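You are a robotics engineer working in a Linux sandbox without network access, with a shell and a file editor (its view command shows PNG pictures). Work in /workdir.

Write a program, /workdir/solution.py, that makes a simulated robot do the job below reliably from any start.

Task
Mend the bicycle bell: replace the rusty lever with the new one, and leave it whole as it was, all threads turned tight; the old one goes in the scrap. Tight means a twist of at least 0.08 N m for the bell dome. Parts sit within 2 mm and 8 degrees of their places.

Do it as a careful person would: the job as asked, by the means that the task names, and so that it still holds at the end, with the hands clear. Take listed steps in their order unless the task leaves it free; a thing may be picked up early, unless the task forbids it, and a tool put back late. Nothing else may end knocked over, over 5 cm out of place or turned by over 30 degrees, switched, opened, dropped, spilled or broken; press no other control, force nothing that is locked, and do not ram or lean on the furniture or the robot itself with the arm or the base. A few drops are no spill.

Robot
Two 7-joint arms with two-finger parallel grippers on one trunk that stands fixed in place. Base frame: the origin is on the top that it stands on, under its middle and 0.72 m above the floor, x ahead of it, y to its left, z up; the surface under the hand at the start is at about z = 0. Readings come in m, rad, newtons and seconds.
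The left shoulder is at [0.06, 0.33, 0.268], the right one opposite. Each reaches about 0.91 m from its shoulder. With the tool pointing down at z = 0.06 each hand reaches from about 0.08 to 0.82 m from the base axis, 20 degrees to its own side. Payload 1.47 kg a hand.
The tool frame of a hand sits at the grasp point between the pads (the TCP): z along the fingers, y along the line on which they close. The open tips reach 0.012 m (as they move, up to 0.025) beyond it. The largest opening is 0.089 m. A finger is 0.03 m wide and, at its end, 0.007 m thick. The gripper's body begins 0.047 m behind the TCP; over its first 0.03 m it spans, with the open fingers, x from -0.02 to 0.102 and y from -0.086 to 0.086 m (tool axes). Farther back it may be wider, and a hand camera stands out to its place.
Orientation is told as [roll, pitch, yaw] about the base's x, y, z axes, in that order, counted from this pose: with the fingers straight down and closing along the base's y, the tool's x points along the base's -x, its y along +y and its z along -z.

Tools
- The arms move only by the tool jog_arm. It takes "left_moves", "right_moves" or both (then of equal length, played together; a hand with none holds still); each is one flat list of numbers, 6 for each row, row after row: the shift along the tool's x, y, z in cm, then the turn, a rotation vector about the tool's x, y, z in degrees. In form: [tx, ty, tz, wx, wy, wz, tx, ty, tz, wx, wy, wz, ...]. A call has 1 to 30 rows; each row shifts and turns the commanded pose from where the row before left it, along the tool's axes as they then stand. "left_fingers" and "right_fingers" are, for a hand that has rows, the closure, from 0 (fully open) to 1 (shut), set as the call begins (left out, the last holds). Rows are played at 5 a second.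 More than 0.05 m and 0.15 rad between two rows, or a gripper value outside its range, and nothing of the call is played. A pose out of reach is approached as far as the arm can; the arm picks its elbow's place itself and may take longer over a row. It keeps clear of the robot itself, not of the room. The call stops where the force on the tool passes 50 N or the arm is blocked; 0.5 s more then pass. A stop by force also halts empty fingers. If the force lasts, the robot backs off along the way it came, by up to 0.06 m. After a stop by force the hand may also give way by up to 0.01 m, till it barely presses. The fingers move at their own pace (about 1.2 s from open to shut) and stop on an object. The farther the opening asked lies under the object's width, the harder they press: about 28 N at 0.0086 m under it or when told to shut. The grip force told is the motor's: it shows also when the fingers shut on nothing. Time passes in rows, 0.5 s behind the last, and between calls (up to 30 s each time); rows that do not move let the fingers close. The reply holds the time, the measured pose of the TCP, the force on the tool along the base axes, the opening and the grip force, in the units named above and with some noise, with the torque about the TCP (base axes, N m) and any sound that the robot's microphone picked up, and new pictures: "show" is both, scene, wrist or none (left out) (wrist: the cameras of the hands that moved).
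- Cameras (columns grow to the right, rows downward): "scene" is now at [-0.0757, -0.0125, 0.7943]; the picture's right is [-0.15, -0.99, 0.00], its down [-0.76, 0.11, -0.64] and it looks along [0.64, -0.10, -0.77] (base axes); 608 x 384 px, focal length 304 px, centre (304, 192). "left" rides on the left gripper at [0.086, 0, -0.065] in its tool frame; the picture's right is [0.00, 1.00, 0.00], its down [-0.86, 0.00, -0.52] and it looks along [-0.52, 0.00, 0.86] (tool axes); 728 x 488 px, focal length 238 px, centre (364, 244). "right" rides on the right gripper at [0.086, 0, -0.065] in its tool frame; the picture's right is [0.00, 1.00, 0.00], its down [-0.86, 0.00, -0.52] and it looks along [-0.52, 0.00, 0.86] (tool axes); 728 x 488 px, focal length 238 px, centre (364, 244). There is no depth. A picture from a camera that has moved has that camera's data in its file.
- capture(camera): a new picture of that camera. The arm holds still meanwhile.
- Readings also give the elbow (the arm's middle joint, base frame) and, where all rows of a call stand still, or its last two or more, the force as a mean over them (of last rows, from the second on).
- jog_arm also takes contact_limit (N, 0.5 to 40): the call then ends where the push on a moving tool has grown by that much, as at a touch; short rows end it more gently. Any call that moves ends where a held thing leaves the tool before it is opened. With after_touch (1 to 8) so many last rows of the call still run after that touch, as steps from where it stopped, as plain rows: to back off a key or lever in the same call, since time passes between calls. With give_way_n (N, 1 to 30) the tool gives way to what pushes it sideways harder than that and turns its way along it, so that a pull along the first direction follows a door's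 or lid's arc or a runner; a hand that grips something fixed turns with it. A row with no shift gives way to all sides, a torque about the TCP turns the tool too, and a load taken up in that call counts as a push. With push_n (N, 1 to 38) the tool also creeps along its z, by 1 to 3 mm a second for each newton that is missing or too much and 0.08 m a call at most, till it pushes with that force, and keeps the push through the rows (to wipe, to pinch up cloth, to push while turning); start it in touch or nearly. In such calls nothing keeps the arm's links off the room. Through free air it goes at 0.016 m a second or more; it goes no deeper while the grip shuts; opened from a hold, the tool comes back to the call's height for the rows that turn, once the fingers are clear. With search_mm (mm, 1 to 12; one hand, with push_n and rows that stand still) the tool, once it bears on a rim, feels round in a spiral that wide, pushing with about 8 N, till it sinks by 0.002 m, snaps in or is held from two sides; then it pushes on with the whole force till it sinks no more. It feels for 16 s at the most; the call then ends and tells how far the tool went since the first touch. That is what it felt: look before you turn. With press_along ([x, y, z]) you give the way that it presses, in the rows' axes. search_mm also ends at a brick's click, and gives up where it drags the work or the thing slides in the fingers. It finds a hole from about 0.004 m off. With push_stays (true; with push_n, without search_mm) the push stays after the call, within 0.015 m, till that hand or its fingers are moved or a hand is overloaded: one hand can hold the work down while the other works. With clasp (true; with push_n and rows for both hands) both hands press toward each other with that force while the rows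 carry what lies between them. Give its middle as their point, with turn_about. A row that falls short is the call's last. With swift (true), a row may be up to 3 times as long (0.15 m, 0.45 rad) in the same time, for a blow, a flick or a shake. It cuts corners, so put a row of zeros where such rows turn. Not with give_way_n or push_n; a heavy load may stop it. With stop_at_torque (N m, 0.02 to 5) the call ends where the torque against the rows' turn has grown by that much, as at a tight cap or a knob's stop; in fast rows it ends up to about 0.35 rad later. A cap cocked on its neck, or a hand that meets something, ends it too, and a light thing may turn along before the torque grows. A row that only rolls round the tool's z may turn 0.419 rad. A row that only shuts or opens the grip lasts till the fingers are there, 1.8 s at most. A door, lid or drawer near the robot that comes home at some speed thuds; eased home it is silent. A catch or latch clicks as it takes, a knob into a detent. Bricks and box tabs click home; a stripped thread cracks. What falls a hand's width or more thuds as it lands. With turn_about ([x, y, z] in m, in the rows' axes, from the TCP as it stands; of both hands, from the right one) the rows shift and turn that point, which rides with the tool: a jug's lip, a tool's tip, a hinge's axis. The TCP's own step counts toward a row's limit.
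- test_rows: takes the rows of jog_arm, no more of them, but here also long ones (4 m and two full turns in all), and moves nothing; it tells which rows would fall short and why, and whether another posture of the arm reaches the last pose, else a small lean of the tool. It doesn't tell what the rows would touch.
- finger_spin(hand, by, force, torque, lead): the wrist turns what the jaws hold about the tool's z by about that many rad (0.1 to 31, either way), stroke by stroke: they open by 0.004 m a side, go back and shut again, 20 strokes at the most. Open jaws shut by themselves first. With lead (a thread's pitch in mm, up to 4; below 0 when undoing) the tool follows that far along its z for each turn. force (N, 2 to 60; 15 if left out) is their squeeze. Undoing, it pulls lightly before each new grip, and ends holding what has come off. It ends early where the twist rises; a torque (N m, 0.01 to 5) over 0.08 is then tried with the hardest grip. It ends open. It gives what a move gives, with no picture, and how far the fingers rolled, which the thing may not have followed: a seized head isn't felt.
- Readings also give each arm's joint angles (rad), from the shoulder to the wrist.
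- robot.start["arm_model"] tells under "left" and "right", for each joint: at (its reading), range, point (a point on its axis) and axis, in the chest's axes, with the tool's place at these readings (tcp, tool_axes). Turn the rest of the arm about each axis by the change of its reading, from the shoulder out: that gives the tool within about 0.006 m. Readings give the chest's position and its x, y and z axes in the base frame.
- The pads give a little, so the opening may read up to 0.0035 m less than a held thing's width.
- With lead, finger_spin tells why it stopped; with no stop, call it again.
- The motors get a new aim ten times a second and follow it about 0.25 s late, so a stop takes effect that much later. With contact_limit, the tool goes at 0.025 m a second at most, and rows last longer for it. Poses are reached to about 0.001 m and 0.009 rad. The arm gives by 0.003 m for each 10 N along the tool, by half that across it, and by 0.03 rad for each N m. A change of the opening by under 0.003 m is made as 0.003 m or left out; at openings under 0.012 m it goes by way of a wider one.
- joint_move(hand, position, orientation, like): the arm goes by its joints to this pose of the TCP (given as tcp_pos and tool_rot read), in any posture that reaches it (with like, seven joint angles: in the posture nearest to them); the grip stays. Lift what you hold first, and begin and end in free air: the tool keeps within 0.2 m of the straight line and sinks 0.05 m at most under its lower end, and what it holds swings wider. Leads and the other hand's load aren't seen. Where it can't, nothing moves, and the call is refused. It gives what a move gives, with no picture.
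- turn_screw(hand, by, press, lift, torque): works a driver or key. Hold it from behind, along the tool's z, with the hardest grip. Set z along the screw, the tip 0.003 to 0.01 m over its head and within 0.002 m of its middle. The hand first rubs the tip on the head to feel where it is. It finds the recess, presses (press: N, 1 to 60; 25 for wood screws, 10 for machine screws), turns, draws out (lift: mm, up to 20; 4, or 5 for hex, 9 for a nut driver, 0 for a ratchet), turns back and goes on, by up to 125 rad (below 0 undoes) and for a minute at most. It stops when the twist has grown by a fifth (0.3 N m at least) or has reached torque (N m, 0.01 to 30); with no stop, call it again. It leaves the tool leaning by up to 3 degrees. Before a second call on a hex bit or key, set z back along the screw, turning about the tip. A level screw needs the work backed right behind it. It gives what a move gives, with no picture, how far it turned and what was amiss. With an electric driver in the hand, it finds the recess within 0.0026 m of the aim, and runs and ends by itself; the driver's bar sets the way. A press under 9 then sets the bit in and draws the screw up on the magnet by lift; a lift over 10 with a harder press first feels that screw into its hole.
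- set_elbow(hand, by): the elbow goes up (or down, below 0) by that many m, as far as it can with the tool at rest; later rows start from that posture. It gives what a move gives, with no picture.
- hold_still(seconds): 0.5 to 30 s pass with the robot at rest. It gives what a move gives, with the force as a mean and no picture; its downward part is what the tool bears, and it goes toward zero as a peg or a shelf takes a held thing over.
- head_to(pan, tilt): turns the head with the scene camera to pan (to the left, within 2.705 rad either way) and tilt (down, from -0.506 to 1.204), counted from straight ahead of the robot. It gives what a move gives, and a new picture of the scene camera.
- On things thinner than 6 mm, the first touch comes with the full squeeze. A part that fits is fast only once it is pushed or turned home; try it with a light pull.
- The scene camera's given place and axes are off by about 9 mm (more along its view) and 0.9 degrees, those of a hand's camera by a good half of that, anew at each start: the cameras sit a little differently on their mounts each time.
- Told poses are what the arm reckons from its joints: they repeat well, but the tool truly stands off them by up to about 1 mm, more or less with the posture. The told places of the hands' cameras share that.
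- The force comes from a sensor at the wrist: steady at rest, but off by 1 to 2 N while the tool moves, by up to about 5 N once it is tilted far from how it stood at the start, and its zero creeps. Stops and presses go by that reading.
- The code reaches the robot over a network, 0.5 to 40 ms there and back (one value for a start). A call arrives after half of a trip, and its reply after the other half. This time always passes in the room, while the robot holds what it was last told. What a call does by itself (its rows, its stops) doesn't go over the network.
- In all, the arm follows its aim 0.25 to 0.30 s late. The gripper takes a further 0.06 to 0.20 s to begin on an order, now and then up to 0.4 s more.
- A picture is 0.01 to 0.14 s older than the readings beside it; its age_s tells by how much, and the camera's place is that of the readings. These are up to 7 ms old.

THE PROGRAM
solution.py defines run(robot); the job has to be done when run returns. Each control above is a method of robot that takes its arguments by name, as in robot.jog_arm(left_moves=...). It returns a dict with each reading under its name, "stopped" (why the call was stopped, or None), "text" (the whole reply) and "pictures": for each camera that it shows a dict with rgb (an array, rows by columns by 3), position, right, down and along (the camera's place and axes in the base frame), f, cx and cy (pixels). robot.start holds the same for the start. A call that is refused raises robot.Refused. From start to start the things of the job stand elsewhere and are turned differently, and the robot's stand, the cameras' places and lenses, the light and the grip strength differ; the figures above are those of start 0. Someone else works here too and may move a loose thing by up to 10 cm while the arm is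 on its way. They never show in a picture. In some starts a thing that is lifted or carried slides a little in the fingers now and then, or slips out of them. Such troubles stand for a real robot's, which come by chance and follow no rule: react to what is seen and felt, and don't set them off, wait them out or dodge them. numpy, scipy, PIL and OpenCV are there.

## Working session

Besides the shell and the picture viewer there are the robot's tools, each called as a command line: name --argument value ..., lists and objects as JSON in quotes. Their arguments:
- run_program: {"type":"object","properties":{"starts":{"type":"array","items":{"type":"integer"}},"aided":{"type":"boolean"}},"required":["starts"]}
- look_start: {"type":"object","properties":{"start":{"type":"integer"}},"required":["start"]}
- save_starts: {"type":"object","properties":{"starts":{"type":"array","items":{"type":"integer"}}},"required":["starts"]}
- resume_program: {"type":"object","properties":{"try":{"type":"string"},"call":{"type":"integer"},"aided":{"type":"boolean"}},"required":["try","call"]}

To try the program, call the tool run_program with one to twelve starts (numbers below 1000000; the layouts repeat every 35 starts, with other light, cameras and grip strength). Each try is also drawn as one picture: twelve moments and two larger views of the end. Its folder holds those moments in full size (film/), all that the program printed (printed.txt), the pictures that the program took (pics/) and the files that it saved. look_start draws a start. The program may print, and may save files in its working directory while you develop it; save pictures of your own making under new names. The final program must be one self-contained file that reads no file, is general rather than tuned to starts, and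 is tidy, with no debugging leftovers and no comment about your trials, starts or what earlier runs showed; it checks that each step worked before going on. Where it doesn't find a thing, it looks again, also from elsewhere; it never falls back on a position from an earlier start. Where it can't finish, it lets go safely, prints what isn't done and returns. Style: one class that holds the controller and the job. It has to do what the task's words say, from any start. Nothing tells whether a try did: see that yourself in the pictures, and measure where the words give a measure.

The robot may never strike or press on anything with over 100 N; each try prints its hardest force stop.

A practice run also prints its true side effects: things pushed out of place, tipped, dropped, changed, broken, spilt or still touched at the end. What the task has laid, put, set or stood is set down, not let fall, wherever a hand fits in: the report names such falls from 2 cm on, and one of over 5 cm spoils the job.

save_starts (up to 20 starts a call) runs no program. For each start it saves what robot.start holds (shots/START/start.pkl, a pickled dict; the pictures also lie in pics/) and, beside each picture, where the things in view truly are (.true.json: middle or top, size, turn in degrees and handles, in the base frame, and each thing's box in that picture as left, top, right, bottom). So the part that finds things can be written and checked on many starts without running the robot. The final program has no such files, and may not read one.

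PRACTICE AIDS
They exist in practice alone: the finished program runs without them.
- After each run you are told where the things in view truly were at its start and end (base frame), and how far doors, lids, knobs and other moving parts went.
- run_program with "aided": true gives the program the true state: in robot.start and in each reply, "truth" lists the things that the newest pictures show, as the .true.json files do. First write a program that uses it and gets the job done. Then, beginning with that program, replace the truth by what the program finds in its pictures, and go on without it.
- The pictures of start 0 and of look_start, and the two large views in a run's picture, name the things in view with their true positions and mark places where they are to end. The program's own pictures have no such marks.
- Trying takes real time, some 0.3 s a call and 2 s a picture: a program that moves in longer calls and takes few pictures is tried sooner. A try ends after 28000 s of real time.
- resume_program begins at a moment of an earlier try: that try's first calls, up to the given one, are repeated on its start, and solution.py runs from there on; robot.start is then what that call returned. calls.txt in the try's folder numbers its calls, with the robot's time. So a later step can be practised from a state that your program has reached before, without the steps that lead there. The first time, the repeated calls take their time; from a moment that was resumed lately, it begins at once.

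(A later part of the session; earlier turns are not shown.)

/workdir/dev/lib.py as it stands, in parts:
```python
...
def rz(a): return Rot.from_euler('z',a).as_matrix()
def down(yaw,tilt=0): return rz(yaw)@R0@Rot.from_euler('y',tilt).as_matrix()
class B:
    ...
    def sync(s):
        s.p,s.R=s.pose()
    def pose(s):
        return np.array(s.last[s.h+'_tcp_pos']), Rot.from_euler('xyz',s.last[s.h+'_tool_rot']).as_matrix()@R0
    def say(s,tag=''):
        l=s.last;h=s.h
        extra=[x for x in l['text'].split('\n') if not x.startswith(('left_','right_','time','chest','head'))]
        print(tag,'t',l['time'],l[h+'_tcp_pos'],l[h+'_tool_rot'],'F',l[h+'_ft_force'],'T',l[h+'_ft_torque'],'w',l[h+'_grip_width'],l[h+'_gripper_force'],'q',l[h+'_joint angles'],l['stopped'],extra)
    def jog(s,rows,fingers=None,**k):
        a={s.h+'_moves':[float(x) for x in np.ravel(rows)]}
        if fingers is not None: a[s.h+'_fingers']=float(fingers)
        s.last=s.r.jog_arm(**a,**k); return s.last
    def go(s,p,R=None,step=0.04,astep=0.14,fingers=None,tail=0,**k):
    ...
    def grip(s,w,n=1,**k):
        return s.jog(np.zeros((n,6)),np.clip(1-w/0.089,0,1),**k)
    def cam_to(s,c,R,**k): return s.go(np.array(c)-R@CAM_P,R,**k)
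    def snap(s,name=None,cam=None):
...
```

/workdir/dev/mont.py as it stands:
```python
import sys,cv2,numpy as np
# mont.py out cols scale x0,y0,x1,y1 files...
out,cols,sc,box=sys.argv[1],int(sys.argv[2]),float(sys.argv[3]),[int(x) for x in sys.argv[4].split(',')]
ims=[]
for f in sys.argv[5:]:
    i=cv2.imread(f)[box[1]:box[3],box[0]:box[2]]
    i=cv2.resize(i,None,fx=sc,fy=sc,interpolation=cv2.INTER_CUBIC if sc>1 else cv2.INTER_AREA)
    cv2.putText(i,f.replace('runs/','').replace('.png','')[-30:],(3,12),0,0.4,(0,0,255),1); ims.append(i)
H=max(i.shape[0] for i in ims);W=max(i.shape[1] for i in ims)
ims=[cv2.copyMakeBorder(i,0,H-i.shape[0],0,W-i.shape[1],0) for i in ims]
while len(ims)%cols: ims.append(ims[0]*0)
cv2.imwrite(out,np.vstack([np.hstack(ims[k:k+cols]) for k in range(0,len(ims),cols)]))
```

View /workdir/view/a.png

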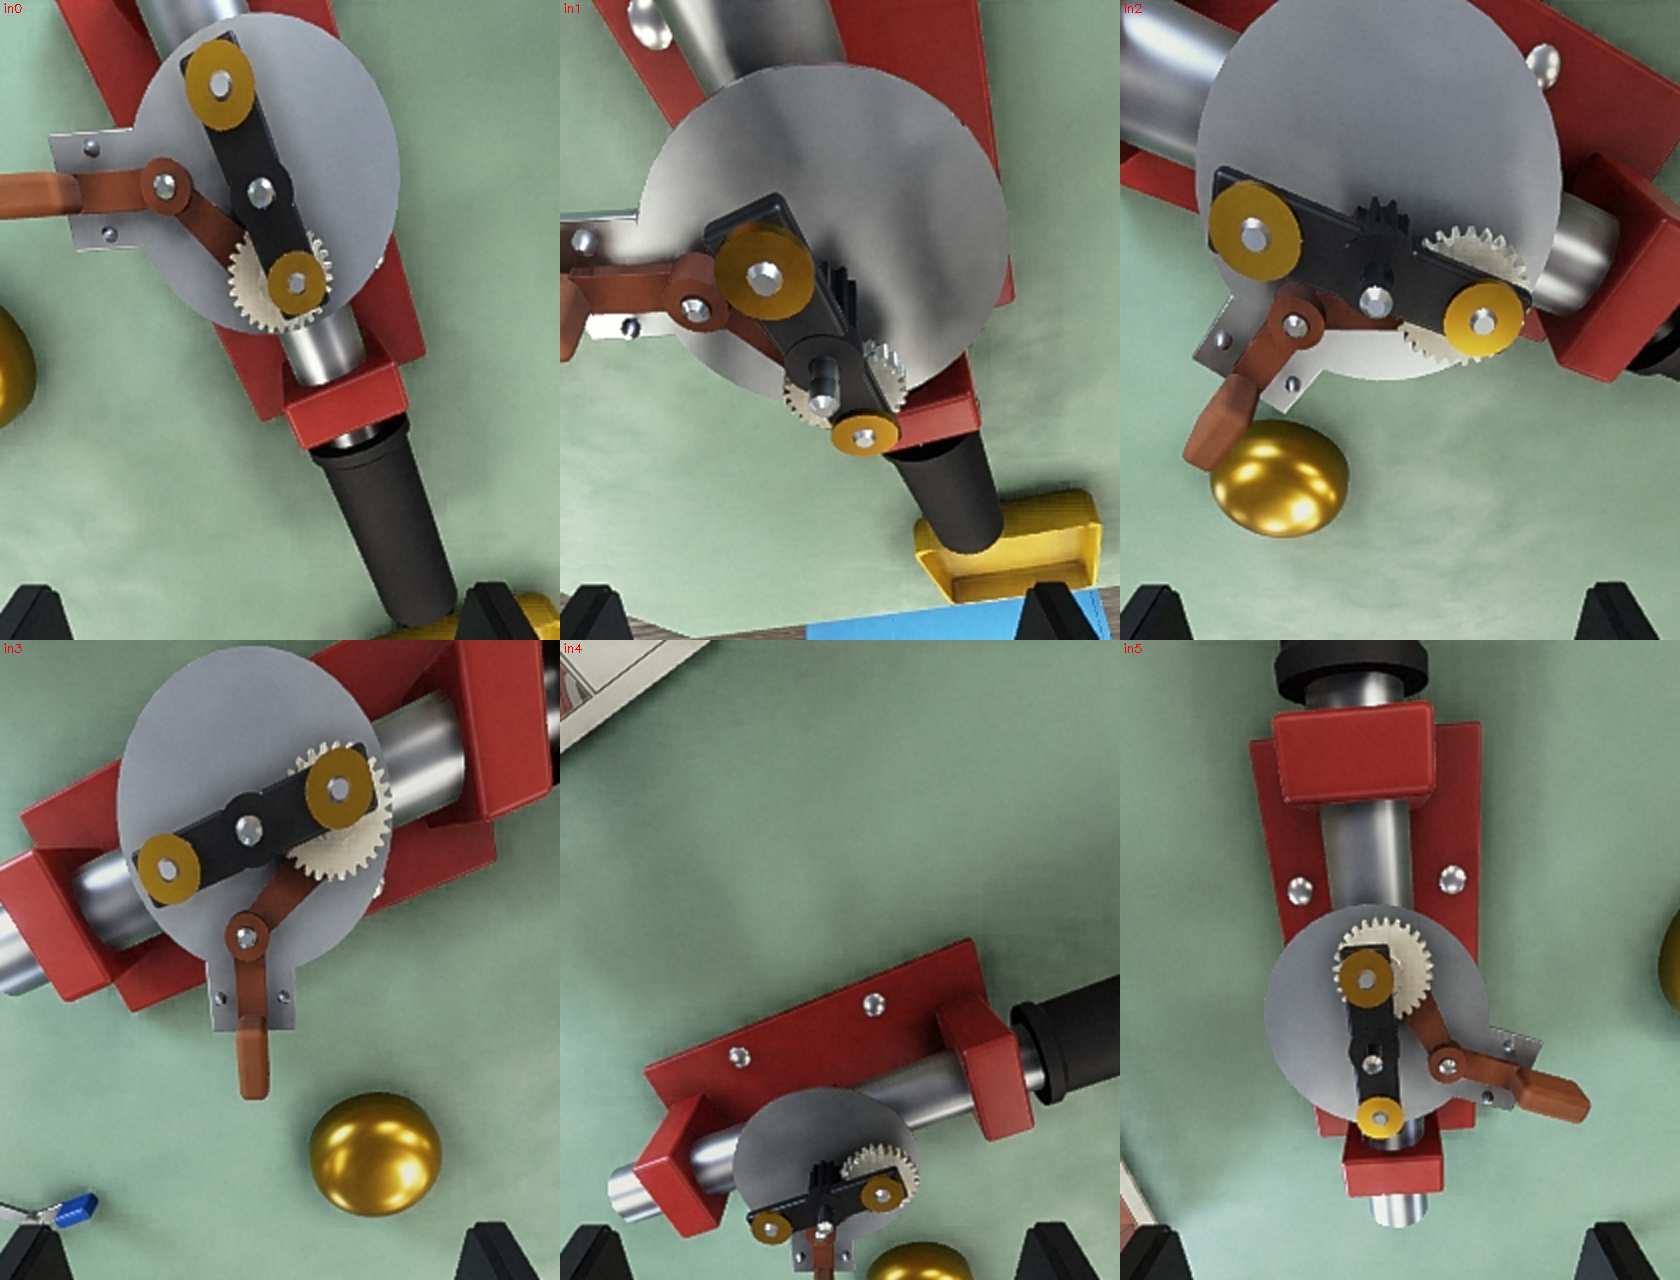

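```bash
cd /workdir
cat > dev/e1.py <<'E'
def views(b,c,tag,L):
    c=np.array(c)
    for i,(y,t,d,h) in enumerate(L):
        e=rz(y)@[1,0,0]
        b.go(b.p+[0,0,0.03])
        b.cam_to(c-e*d+[0,0,h+0.03],down(y,t)); b.cam_to(c-e*d+[0,0,h],down(y,t),tail=1); b.snap(f'{tag}{i}')
    print([(t['name'],t['centre'],t['yaw'],t['tilt']) for t in b.truth if t['name'] in('striker','double gear','rusty lever')])
def move(b,p,yaw,wo,wc,q,tag):
    p=np.array(p)
    b.go([*b.p[:2],0.15]); b.go([*p[:2],0.15],down(yaw),fingers=1-wo/0.089)
    b.go(p+[0,0,0.015]); b.go(p,step=0.002,contact_limit=3); b.say(tag+' at'); b.snap(tag+'_at')
    b.grip(wc); b.say('grip'); b.snap(tag+'_grip')
    b.go(p+[0,0,0.035],step=0.003,contact_limit=8); b.say('lift'); b.snap(tag+'_lift')
    b.go([*q,b.p[2]]); b.go([*q,p[2]-0.06]); b.go([*q,p[2]-0.07],step=0.001,contact_limit=1.5); b.say('down')
    b.grip(wo); b.snap(tag+'_rel'); b.go([*q,0.08],step=0.01); b.grip(0.089)
def run(robot):
    b=B(robot)
    L=[(-0.4,0,0.0,0.095),(-0.4,-0.5,0.05,0.045),(-1.2,-0.3,0.03,0.06),(-1.94,0,0.0,0.095),(-1.94,0,0.086,0.095)]
    b.go([0.55,-0.07,0.15],down(-1.6))
    move(b,[0.55,-0.07,0.1035],0,0.022,0.005,[0.47,-0.28],'str')
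    b.go([0.47,-0.28,0.15]); views(b,[0.56,-0.07,0.08],'g',L)
    move(b,[0.565,-0.073,0.096],-0.2,0.028,0.014,[0.41,-0.28],'gear')
    b.go([0.47,-0.28,0.15]); views(b,[0.55,-0.07,0.08],'l',L[:1])
    a=np.radians(-111)
    move(b,[0.55+0.048*np.cos(a),-0.07+0.048*np.sin(a),0.0965],a,0.02,0.002,[0.48,-0.19],'lev')
    b.go([0.48,-0.19,0.15]); views(b,[0.55,-0.07,0.08],'e',L)
    b.go([0.45,-0.28,0.15],down(-1.57))
    L=[(-1.57,0,0,0.09),(-1.57,-0.75,0.06,0.03),(-1.57,0,0.086,0.1)]
    views(b,[0.47,-0.28,0.005],'ts',L)
    views(b,[0.41,-0.28,0.005],'tg',L)
E
cat dev/lib.py dev/e1.py > solution.py
```

```text
(no output)
```

resume_program --try "008_start0" --call 116 --aided true

```text
start 0: the program ran to its end; ended at 286 s after 121 calls; force stops 0; side effects: none; picture: runs/009_start0/film.png
truly, at the start (base frame, m): new lever middle [0.392, -0.171, 0.007], turned 112.0 degrees; bell dome middle [0.55, -0.07, 0.084], turned 0.0 degrees; rusty lever middle [0.544, -0.098, 0.073], turned 0.0 degrees; bikebell scrap top [0.81, -0.06, 0.004], turned 0.0 degrees; leaflet middle [0.628, 0.165, 0.133], turned 5.0 degrees
truly, at the end (base frame, m): new lever middle [0.392, -0.171, 0.007], turned 112.0 degrees; double gear middle [0.411, -0.28, 0.006], turned 0.0 degrees; striker middle [0.469, -0.28, 0.009], turned 0.0 degrees; bell dome middle [0.549, -0.2, 0.013], turned 9.0 degrees; rusty lever middle [0.493, -0.174, 0.007], turned -1.0 degrees; bikebell scrap top [0.81, -0.06, 0.004], turned 0.0 degrees; leaflet middle [0.45, 0.551, 0.133], turned 180.0 degrees
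low a turn about the tool's z of: [6.109, -0.698]"]
down t 211.7 [0.4107, -0.2794, 0.0283] [-0.007, 0.004, -0.197] F [-0.1, -0.4, 0.3] T [0.06, -0.02, 0.0] w 0.0196 15.9 q [0.398, 0.063, -0.248, 2.663, 0.024, 0.422, -2.815] stopped in row 11 (right hand): the force on the tool changed by as much as was asked; the commanded pose now lies on the row's line, as far along as the tool got ["right joints allow a turn about the tool's z of: [5.934, -0.175]", "stopped in row 11 (right hand): the force on the tool changed by as much as was asked; the commanded pose now lies on the row's line, as far along as the tool got"]
[('double gear', [0.411, -0.28, 0.006], 0.0, 0), ('striker', [0.469, -0.28, 0.009], 0.0, 0), ('rusty lever', [0.544, -0.098, 0.073], 0.0, 0)]
lev at t 228.0 [0.5322, -0.1151, 0.0967] [0.005, 0.005, -1.939] F [0.0, -0.3, -0.3] T [0.06, -0.01, -0.01] w 0.0196 0.1 q [0.785, 0.347, -0.379, 2.025, 0.178, 0.792, -0.901] None ["right joints allow a turn about the tool's z of: [4.538, -2.269]"]
grip t 229.8 [0.5314, -0.1148, 0.0965] [0.0, 0.005, -1.936] F [-3.3, -0.2, 0.3] T [0.08, -0.01, 0.07] w 0.0072 25.9 q [0.782, 0.349, -0.377, 2.023, 0.182, 0.798, -0.906] None ["right joints allow a turn about the tool's z of: [4.538, -2.269]"]
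lift t 232.8 [0.5318, -0.1154, 0.1309] [0.004, 0.005, -1.937] F [-0.2, -0.3, -0.5] T [0.05, -0.02, -0.01] w 0.0072 25.7 q [0.789, 0.286, -0.386, 1.995, 0.141, 0.878, -0.878] None ["right joints allow a turn about the tool's z of: [4.538, -2.269]"]
down t 237.6 [0.4799, -0.1903, 0.0305] [0.004, 0.005, -1.937] F [-0.2, -0.5, 0.3] T [0.06, -0.01, -0.01] w 0.0068 25.4 q [0.696, 0.29, -0.36, 2.351, 0.208, 0.522, -1.035] stopped in row 9 (right hand): the force on the tool changed by as much as was asked; the commanded pose now lies on the row's line, as far along as the tool got ["right joints allow a turn about the tool's z of: [4.712, -2.269]", "stopped in row 9 (right hand): the force on the tool changed by as much as was asked; the commanded pose now lies on the row's line, as far along as the tool got"]
[('double gear', [0.411, -0.28, 0.006], 0.0, 0), ('striker', [0.469, -0.28, 0.009], 0.0, 0), ('rusty lever', [0.493, -0.174, 0.007], -1.0, 0)]
[('double gear', [0.411, -0.28, 0.006], 0.0, 0), ('striker', [0.469, -0.28, 0.009], 0.0, 0), ('rusty lever', [0.493, -0.174, 0.007], -1.0, 0)]
[('double gear', [0.411, -0.28, 0.006], 0.0, 0), ('striker', [0.469, -0.28, 0.009], 0.0, 0), ('rusty lever', [0.493, -0.174, 0.007], -1.0, 0)]
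```

```bash
cd /workdir/runs/009*; pwd; tail -1 calls.txt; cut -c1-140 printed.txt; python3 ../../dev/mont.py ../../view/a.png 4 1.7 234,0,494,250 g0.png g1.png e0.png e1.png ts0.png ts1.png tg0.png tg1.png;  python3 ../../dev/mont.py ../../view/b.png 4 2.2 274,170,454,330 str_grip.png str_lift.png gear_grip.png gear_lift.png lev_grip.png lev_lift.png str_rel.png gear_rel.png
```

```text
/workdir/runs/009_start0
237 286.3 s capture
str at t 160.4 [0.5504, -0.0703, 0.1025] [-0.002, 0.002, 0.0] F [-0.3, 0.0, -0.5] T [0.0, -0.05, 0.0] w 0.022 0.0 q [1.161, 0.565, -0.775, 1
grip t 162.1 [0.5506, -0.0697, 0.1037] [-0.004, 0.003, -0.002] F [-1.4, -0.1, 3.2] T [0.02, -0.07, -0.02] w 0.0108 16.0 q [1.157, 0.567, -0.
lift t 165.1 [0.5505, -0.0707, 0.1382] [0.002, 0.002, -0.003] F [0.4, -0.7, -0.1] T [0.07, 0.05, 0.0] w 0.0108 16.3 q [1.192, 0.515, -0.824,
down t 170.8 [0.4705, -0.2804, 0.0365] [0.004, 0.002, -0.001] F [-0.3, -0.4, -0.1] T [0.06, -0.02, -0.01] w 0.0108 16.9 q [0.269, 0.185, -0.
[('double gear', [0.565, -0.073, 0.072], 0.0, 0), ('striker', [0.469, -0.28, 0.009], 0.0, 0), ('rusty lever', [0.544, -0.098, 0.073], 0.0, 0
gear at t 200.4 [0.5646, -0.0716, 0.095] [-0.007, 0.0, -0.199] F [-0.1, 0.0, -0.1] T [0.0, -0.03, -0.01] w 0.0281 0.1 q [0.524, 0.475, -0.05
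grip t 202.1 [0.5644, -0.0721, 0.0947] [-0.007, 0.0, -0.199] F [-0.5, -0.5, 0.1] T [0.05, -0.09, -0.01] w 0.0196 16.3 q [0.524, 0.475, -0.05
lift t 205.1 [0.5649, -0.0717, 0.1302] [-0.007, 0.0, -0.199] F [-0.2, -0.1, -0.4] T [0.02, -0.03, -0.01] w 0.0196 16.6 q [0.52, 0.424, -0.05
down t 211.7 [0.4107, -0.2794, 0.0283] [-0.007, 0.004, -0.197] F [-0.1, -0.4, 0.3] T [0.06, -0.02, 0.0] w 0.0196 15.9 q [0.398, 0.063, -0.24
[('double gear', [0.411, -0.28, 0.006], 0.0, 0), ('striker', [0.469, -0.28, 0.009], 0.0, 0), ('rusty lever', [0.544, -0.098, 0.073], 0.0, 0)
lev at t 228.0 [0.5322, -0.1151, 0.0967] [0.005, 0.005, -1.939] F [0.0, -0.3, -0.3] T [0.06, -0.01, -0.01] w 0.0196 0.1 q [0.785, 0.347, -0.
grip t 229.8 [0.5314, -0.1148, 0.0965] [0.0, 0.005, -1.936] F [-3.3, -0.2, 0.3] T [0.08, -0.01, 0.07] w 0.0072 25.9 q [0.782, 0.349, -0.377,
lift t 232.8 [0.5318, -0.1154, 0.1309] [0.004, 0.005, -1.937] F [-0.2, -0.3, -0.5] T [0.05, -0.02, -0.01] w 0.0072 25.7 q [0.789, 0.286, -0.
down t 237.6 [0.4799, -0.1903, 0.0305] [0.004, 0.005, -1.937] F [-0.2, -0.5, 0.3] T [0.06, -0.01, -0.01] w 0.0068 25.4 q [0.696, 0.29, -0.36
[('double gear', [0.411, -0.28, 0.006], 0.0, 0), ('striker', [0.469, -0.28, 0.009], 0.0, 0), ('rusty lever', [0.493, -0.174, 0.007], -1.0, 0
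[('double gear', [0.411, -0.28, 0.006], 0.0, 0), ('striker', [0.469, -0.28, 0.009], 0.0, 0), ('rusty lever', [0.493, -0.174, 0.007], -1.0, 0
[('double gear', [0.411, -0.28, 0.006], 0.0, 0), ('striker', [0.469, -0.28, 0.009], 0.0, 0), ('rusty lever', [0.493, -0.174, 0.007], -1.0, 0
```

View /workdir/view/a.png

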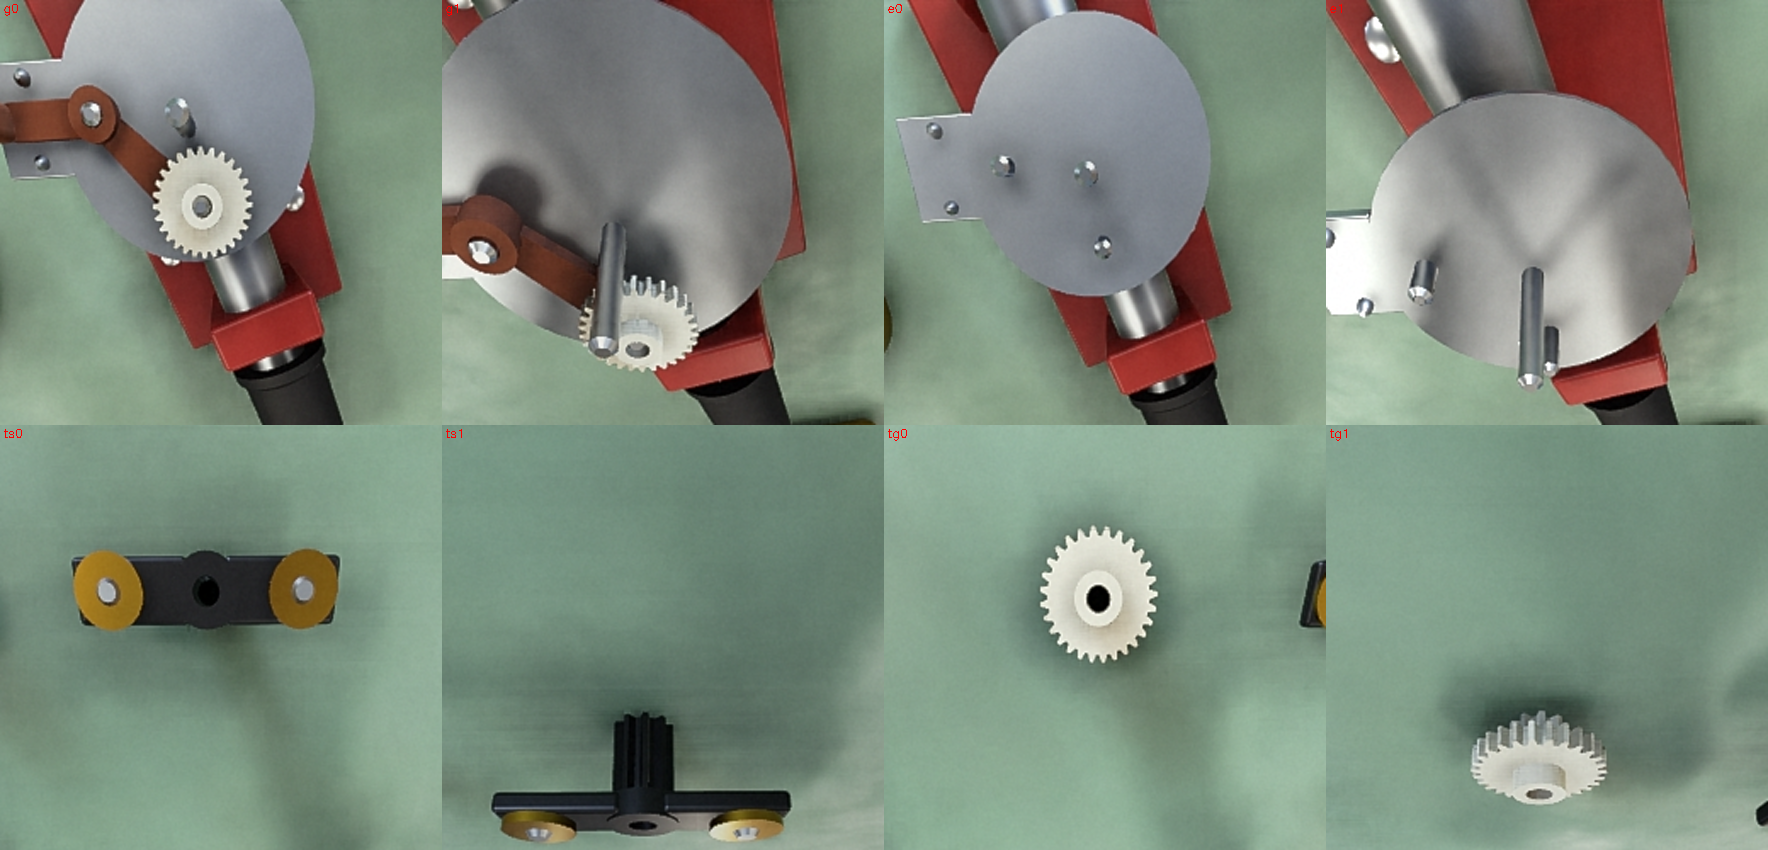

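View /workdir/view/b.png

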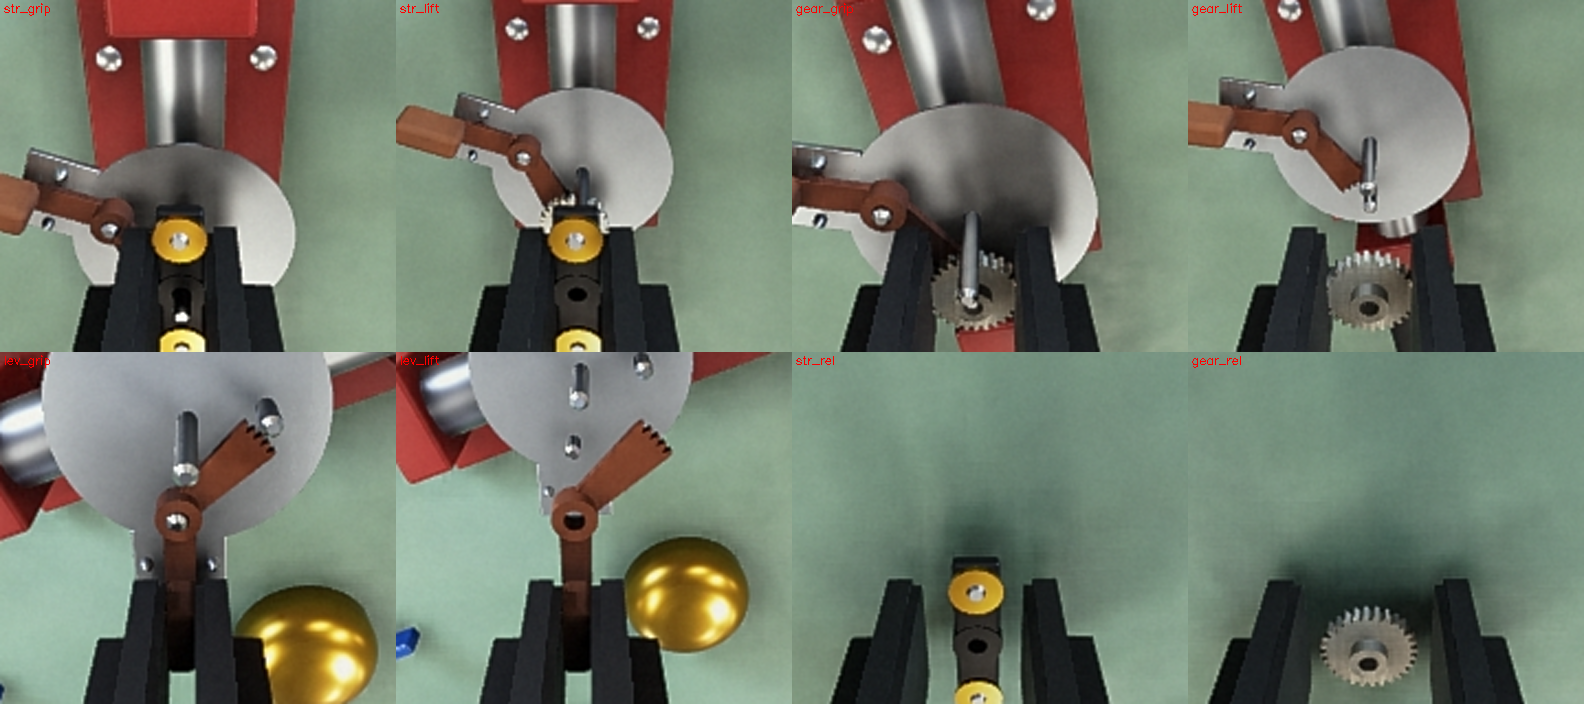

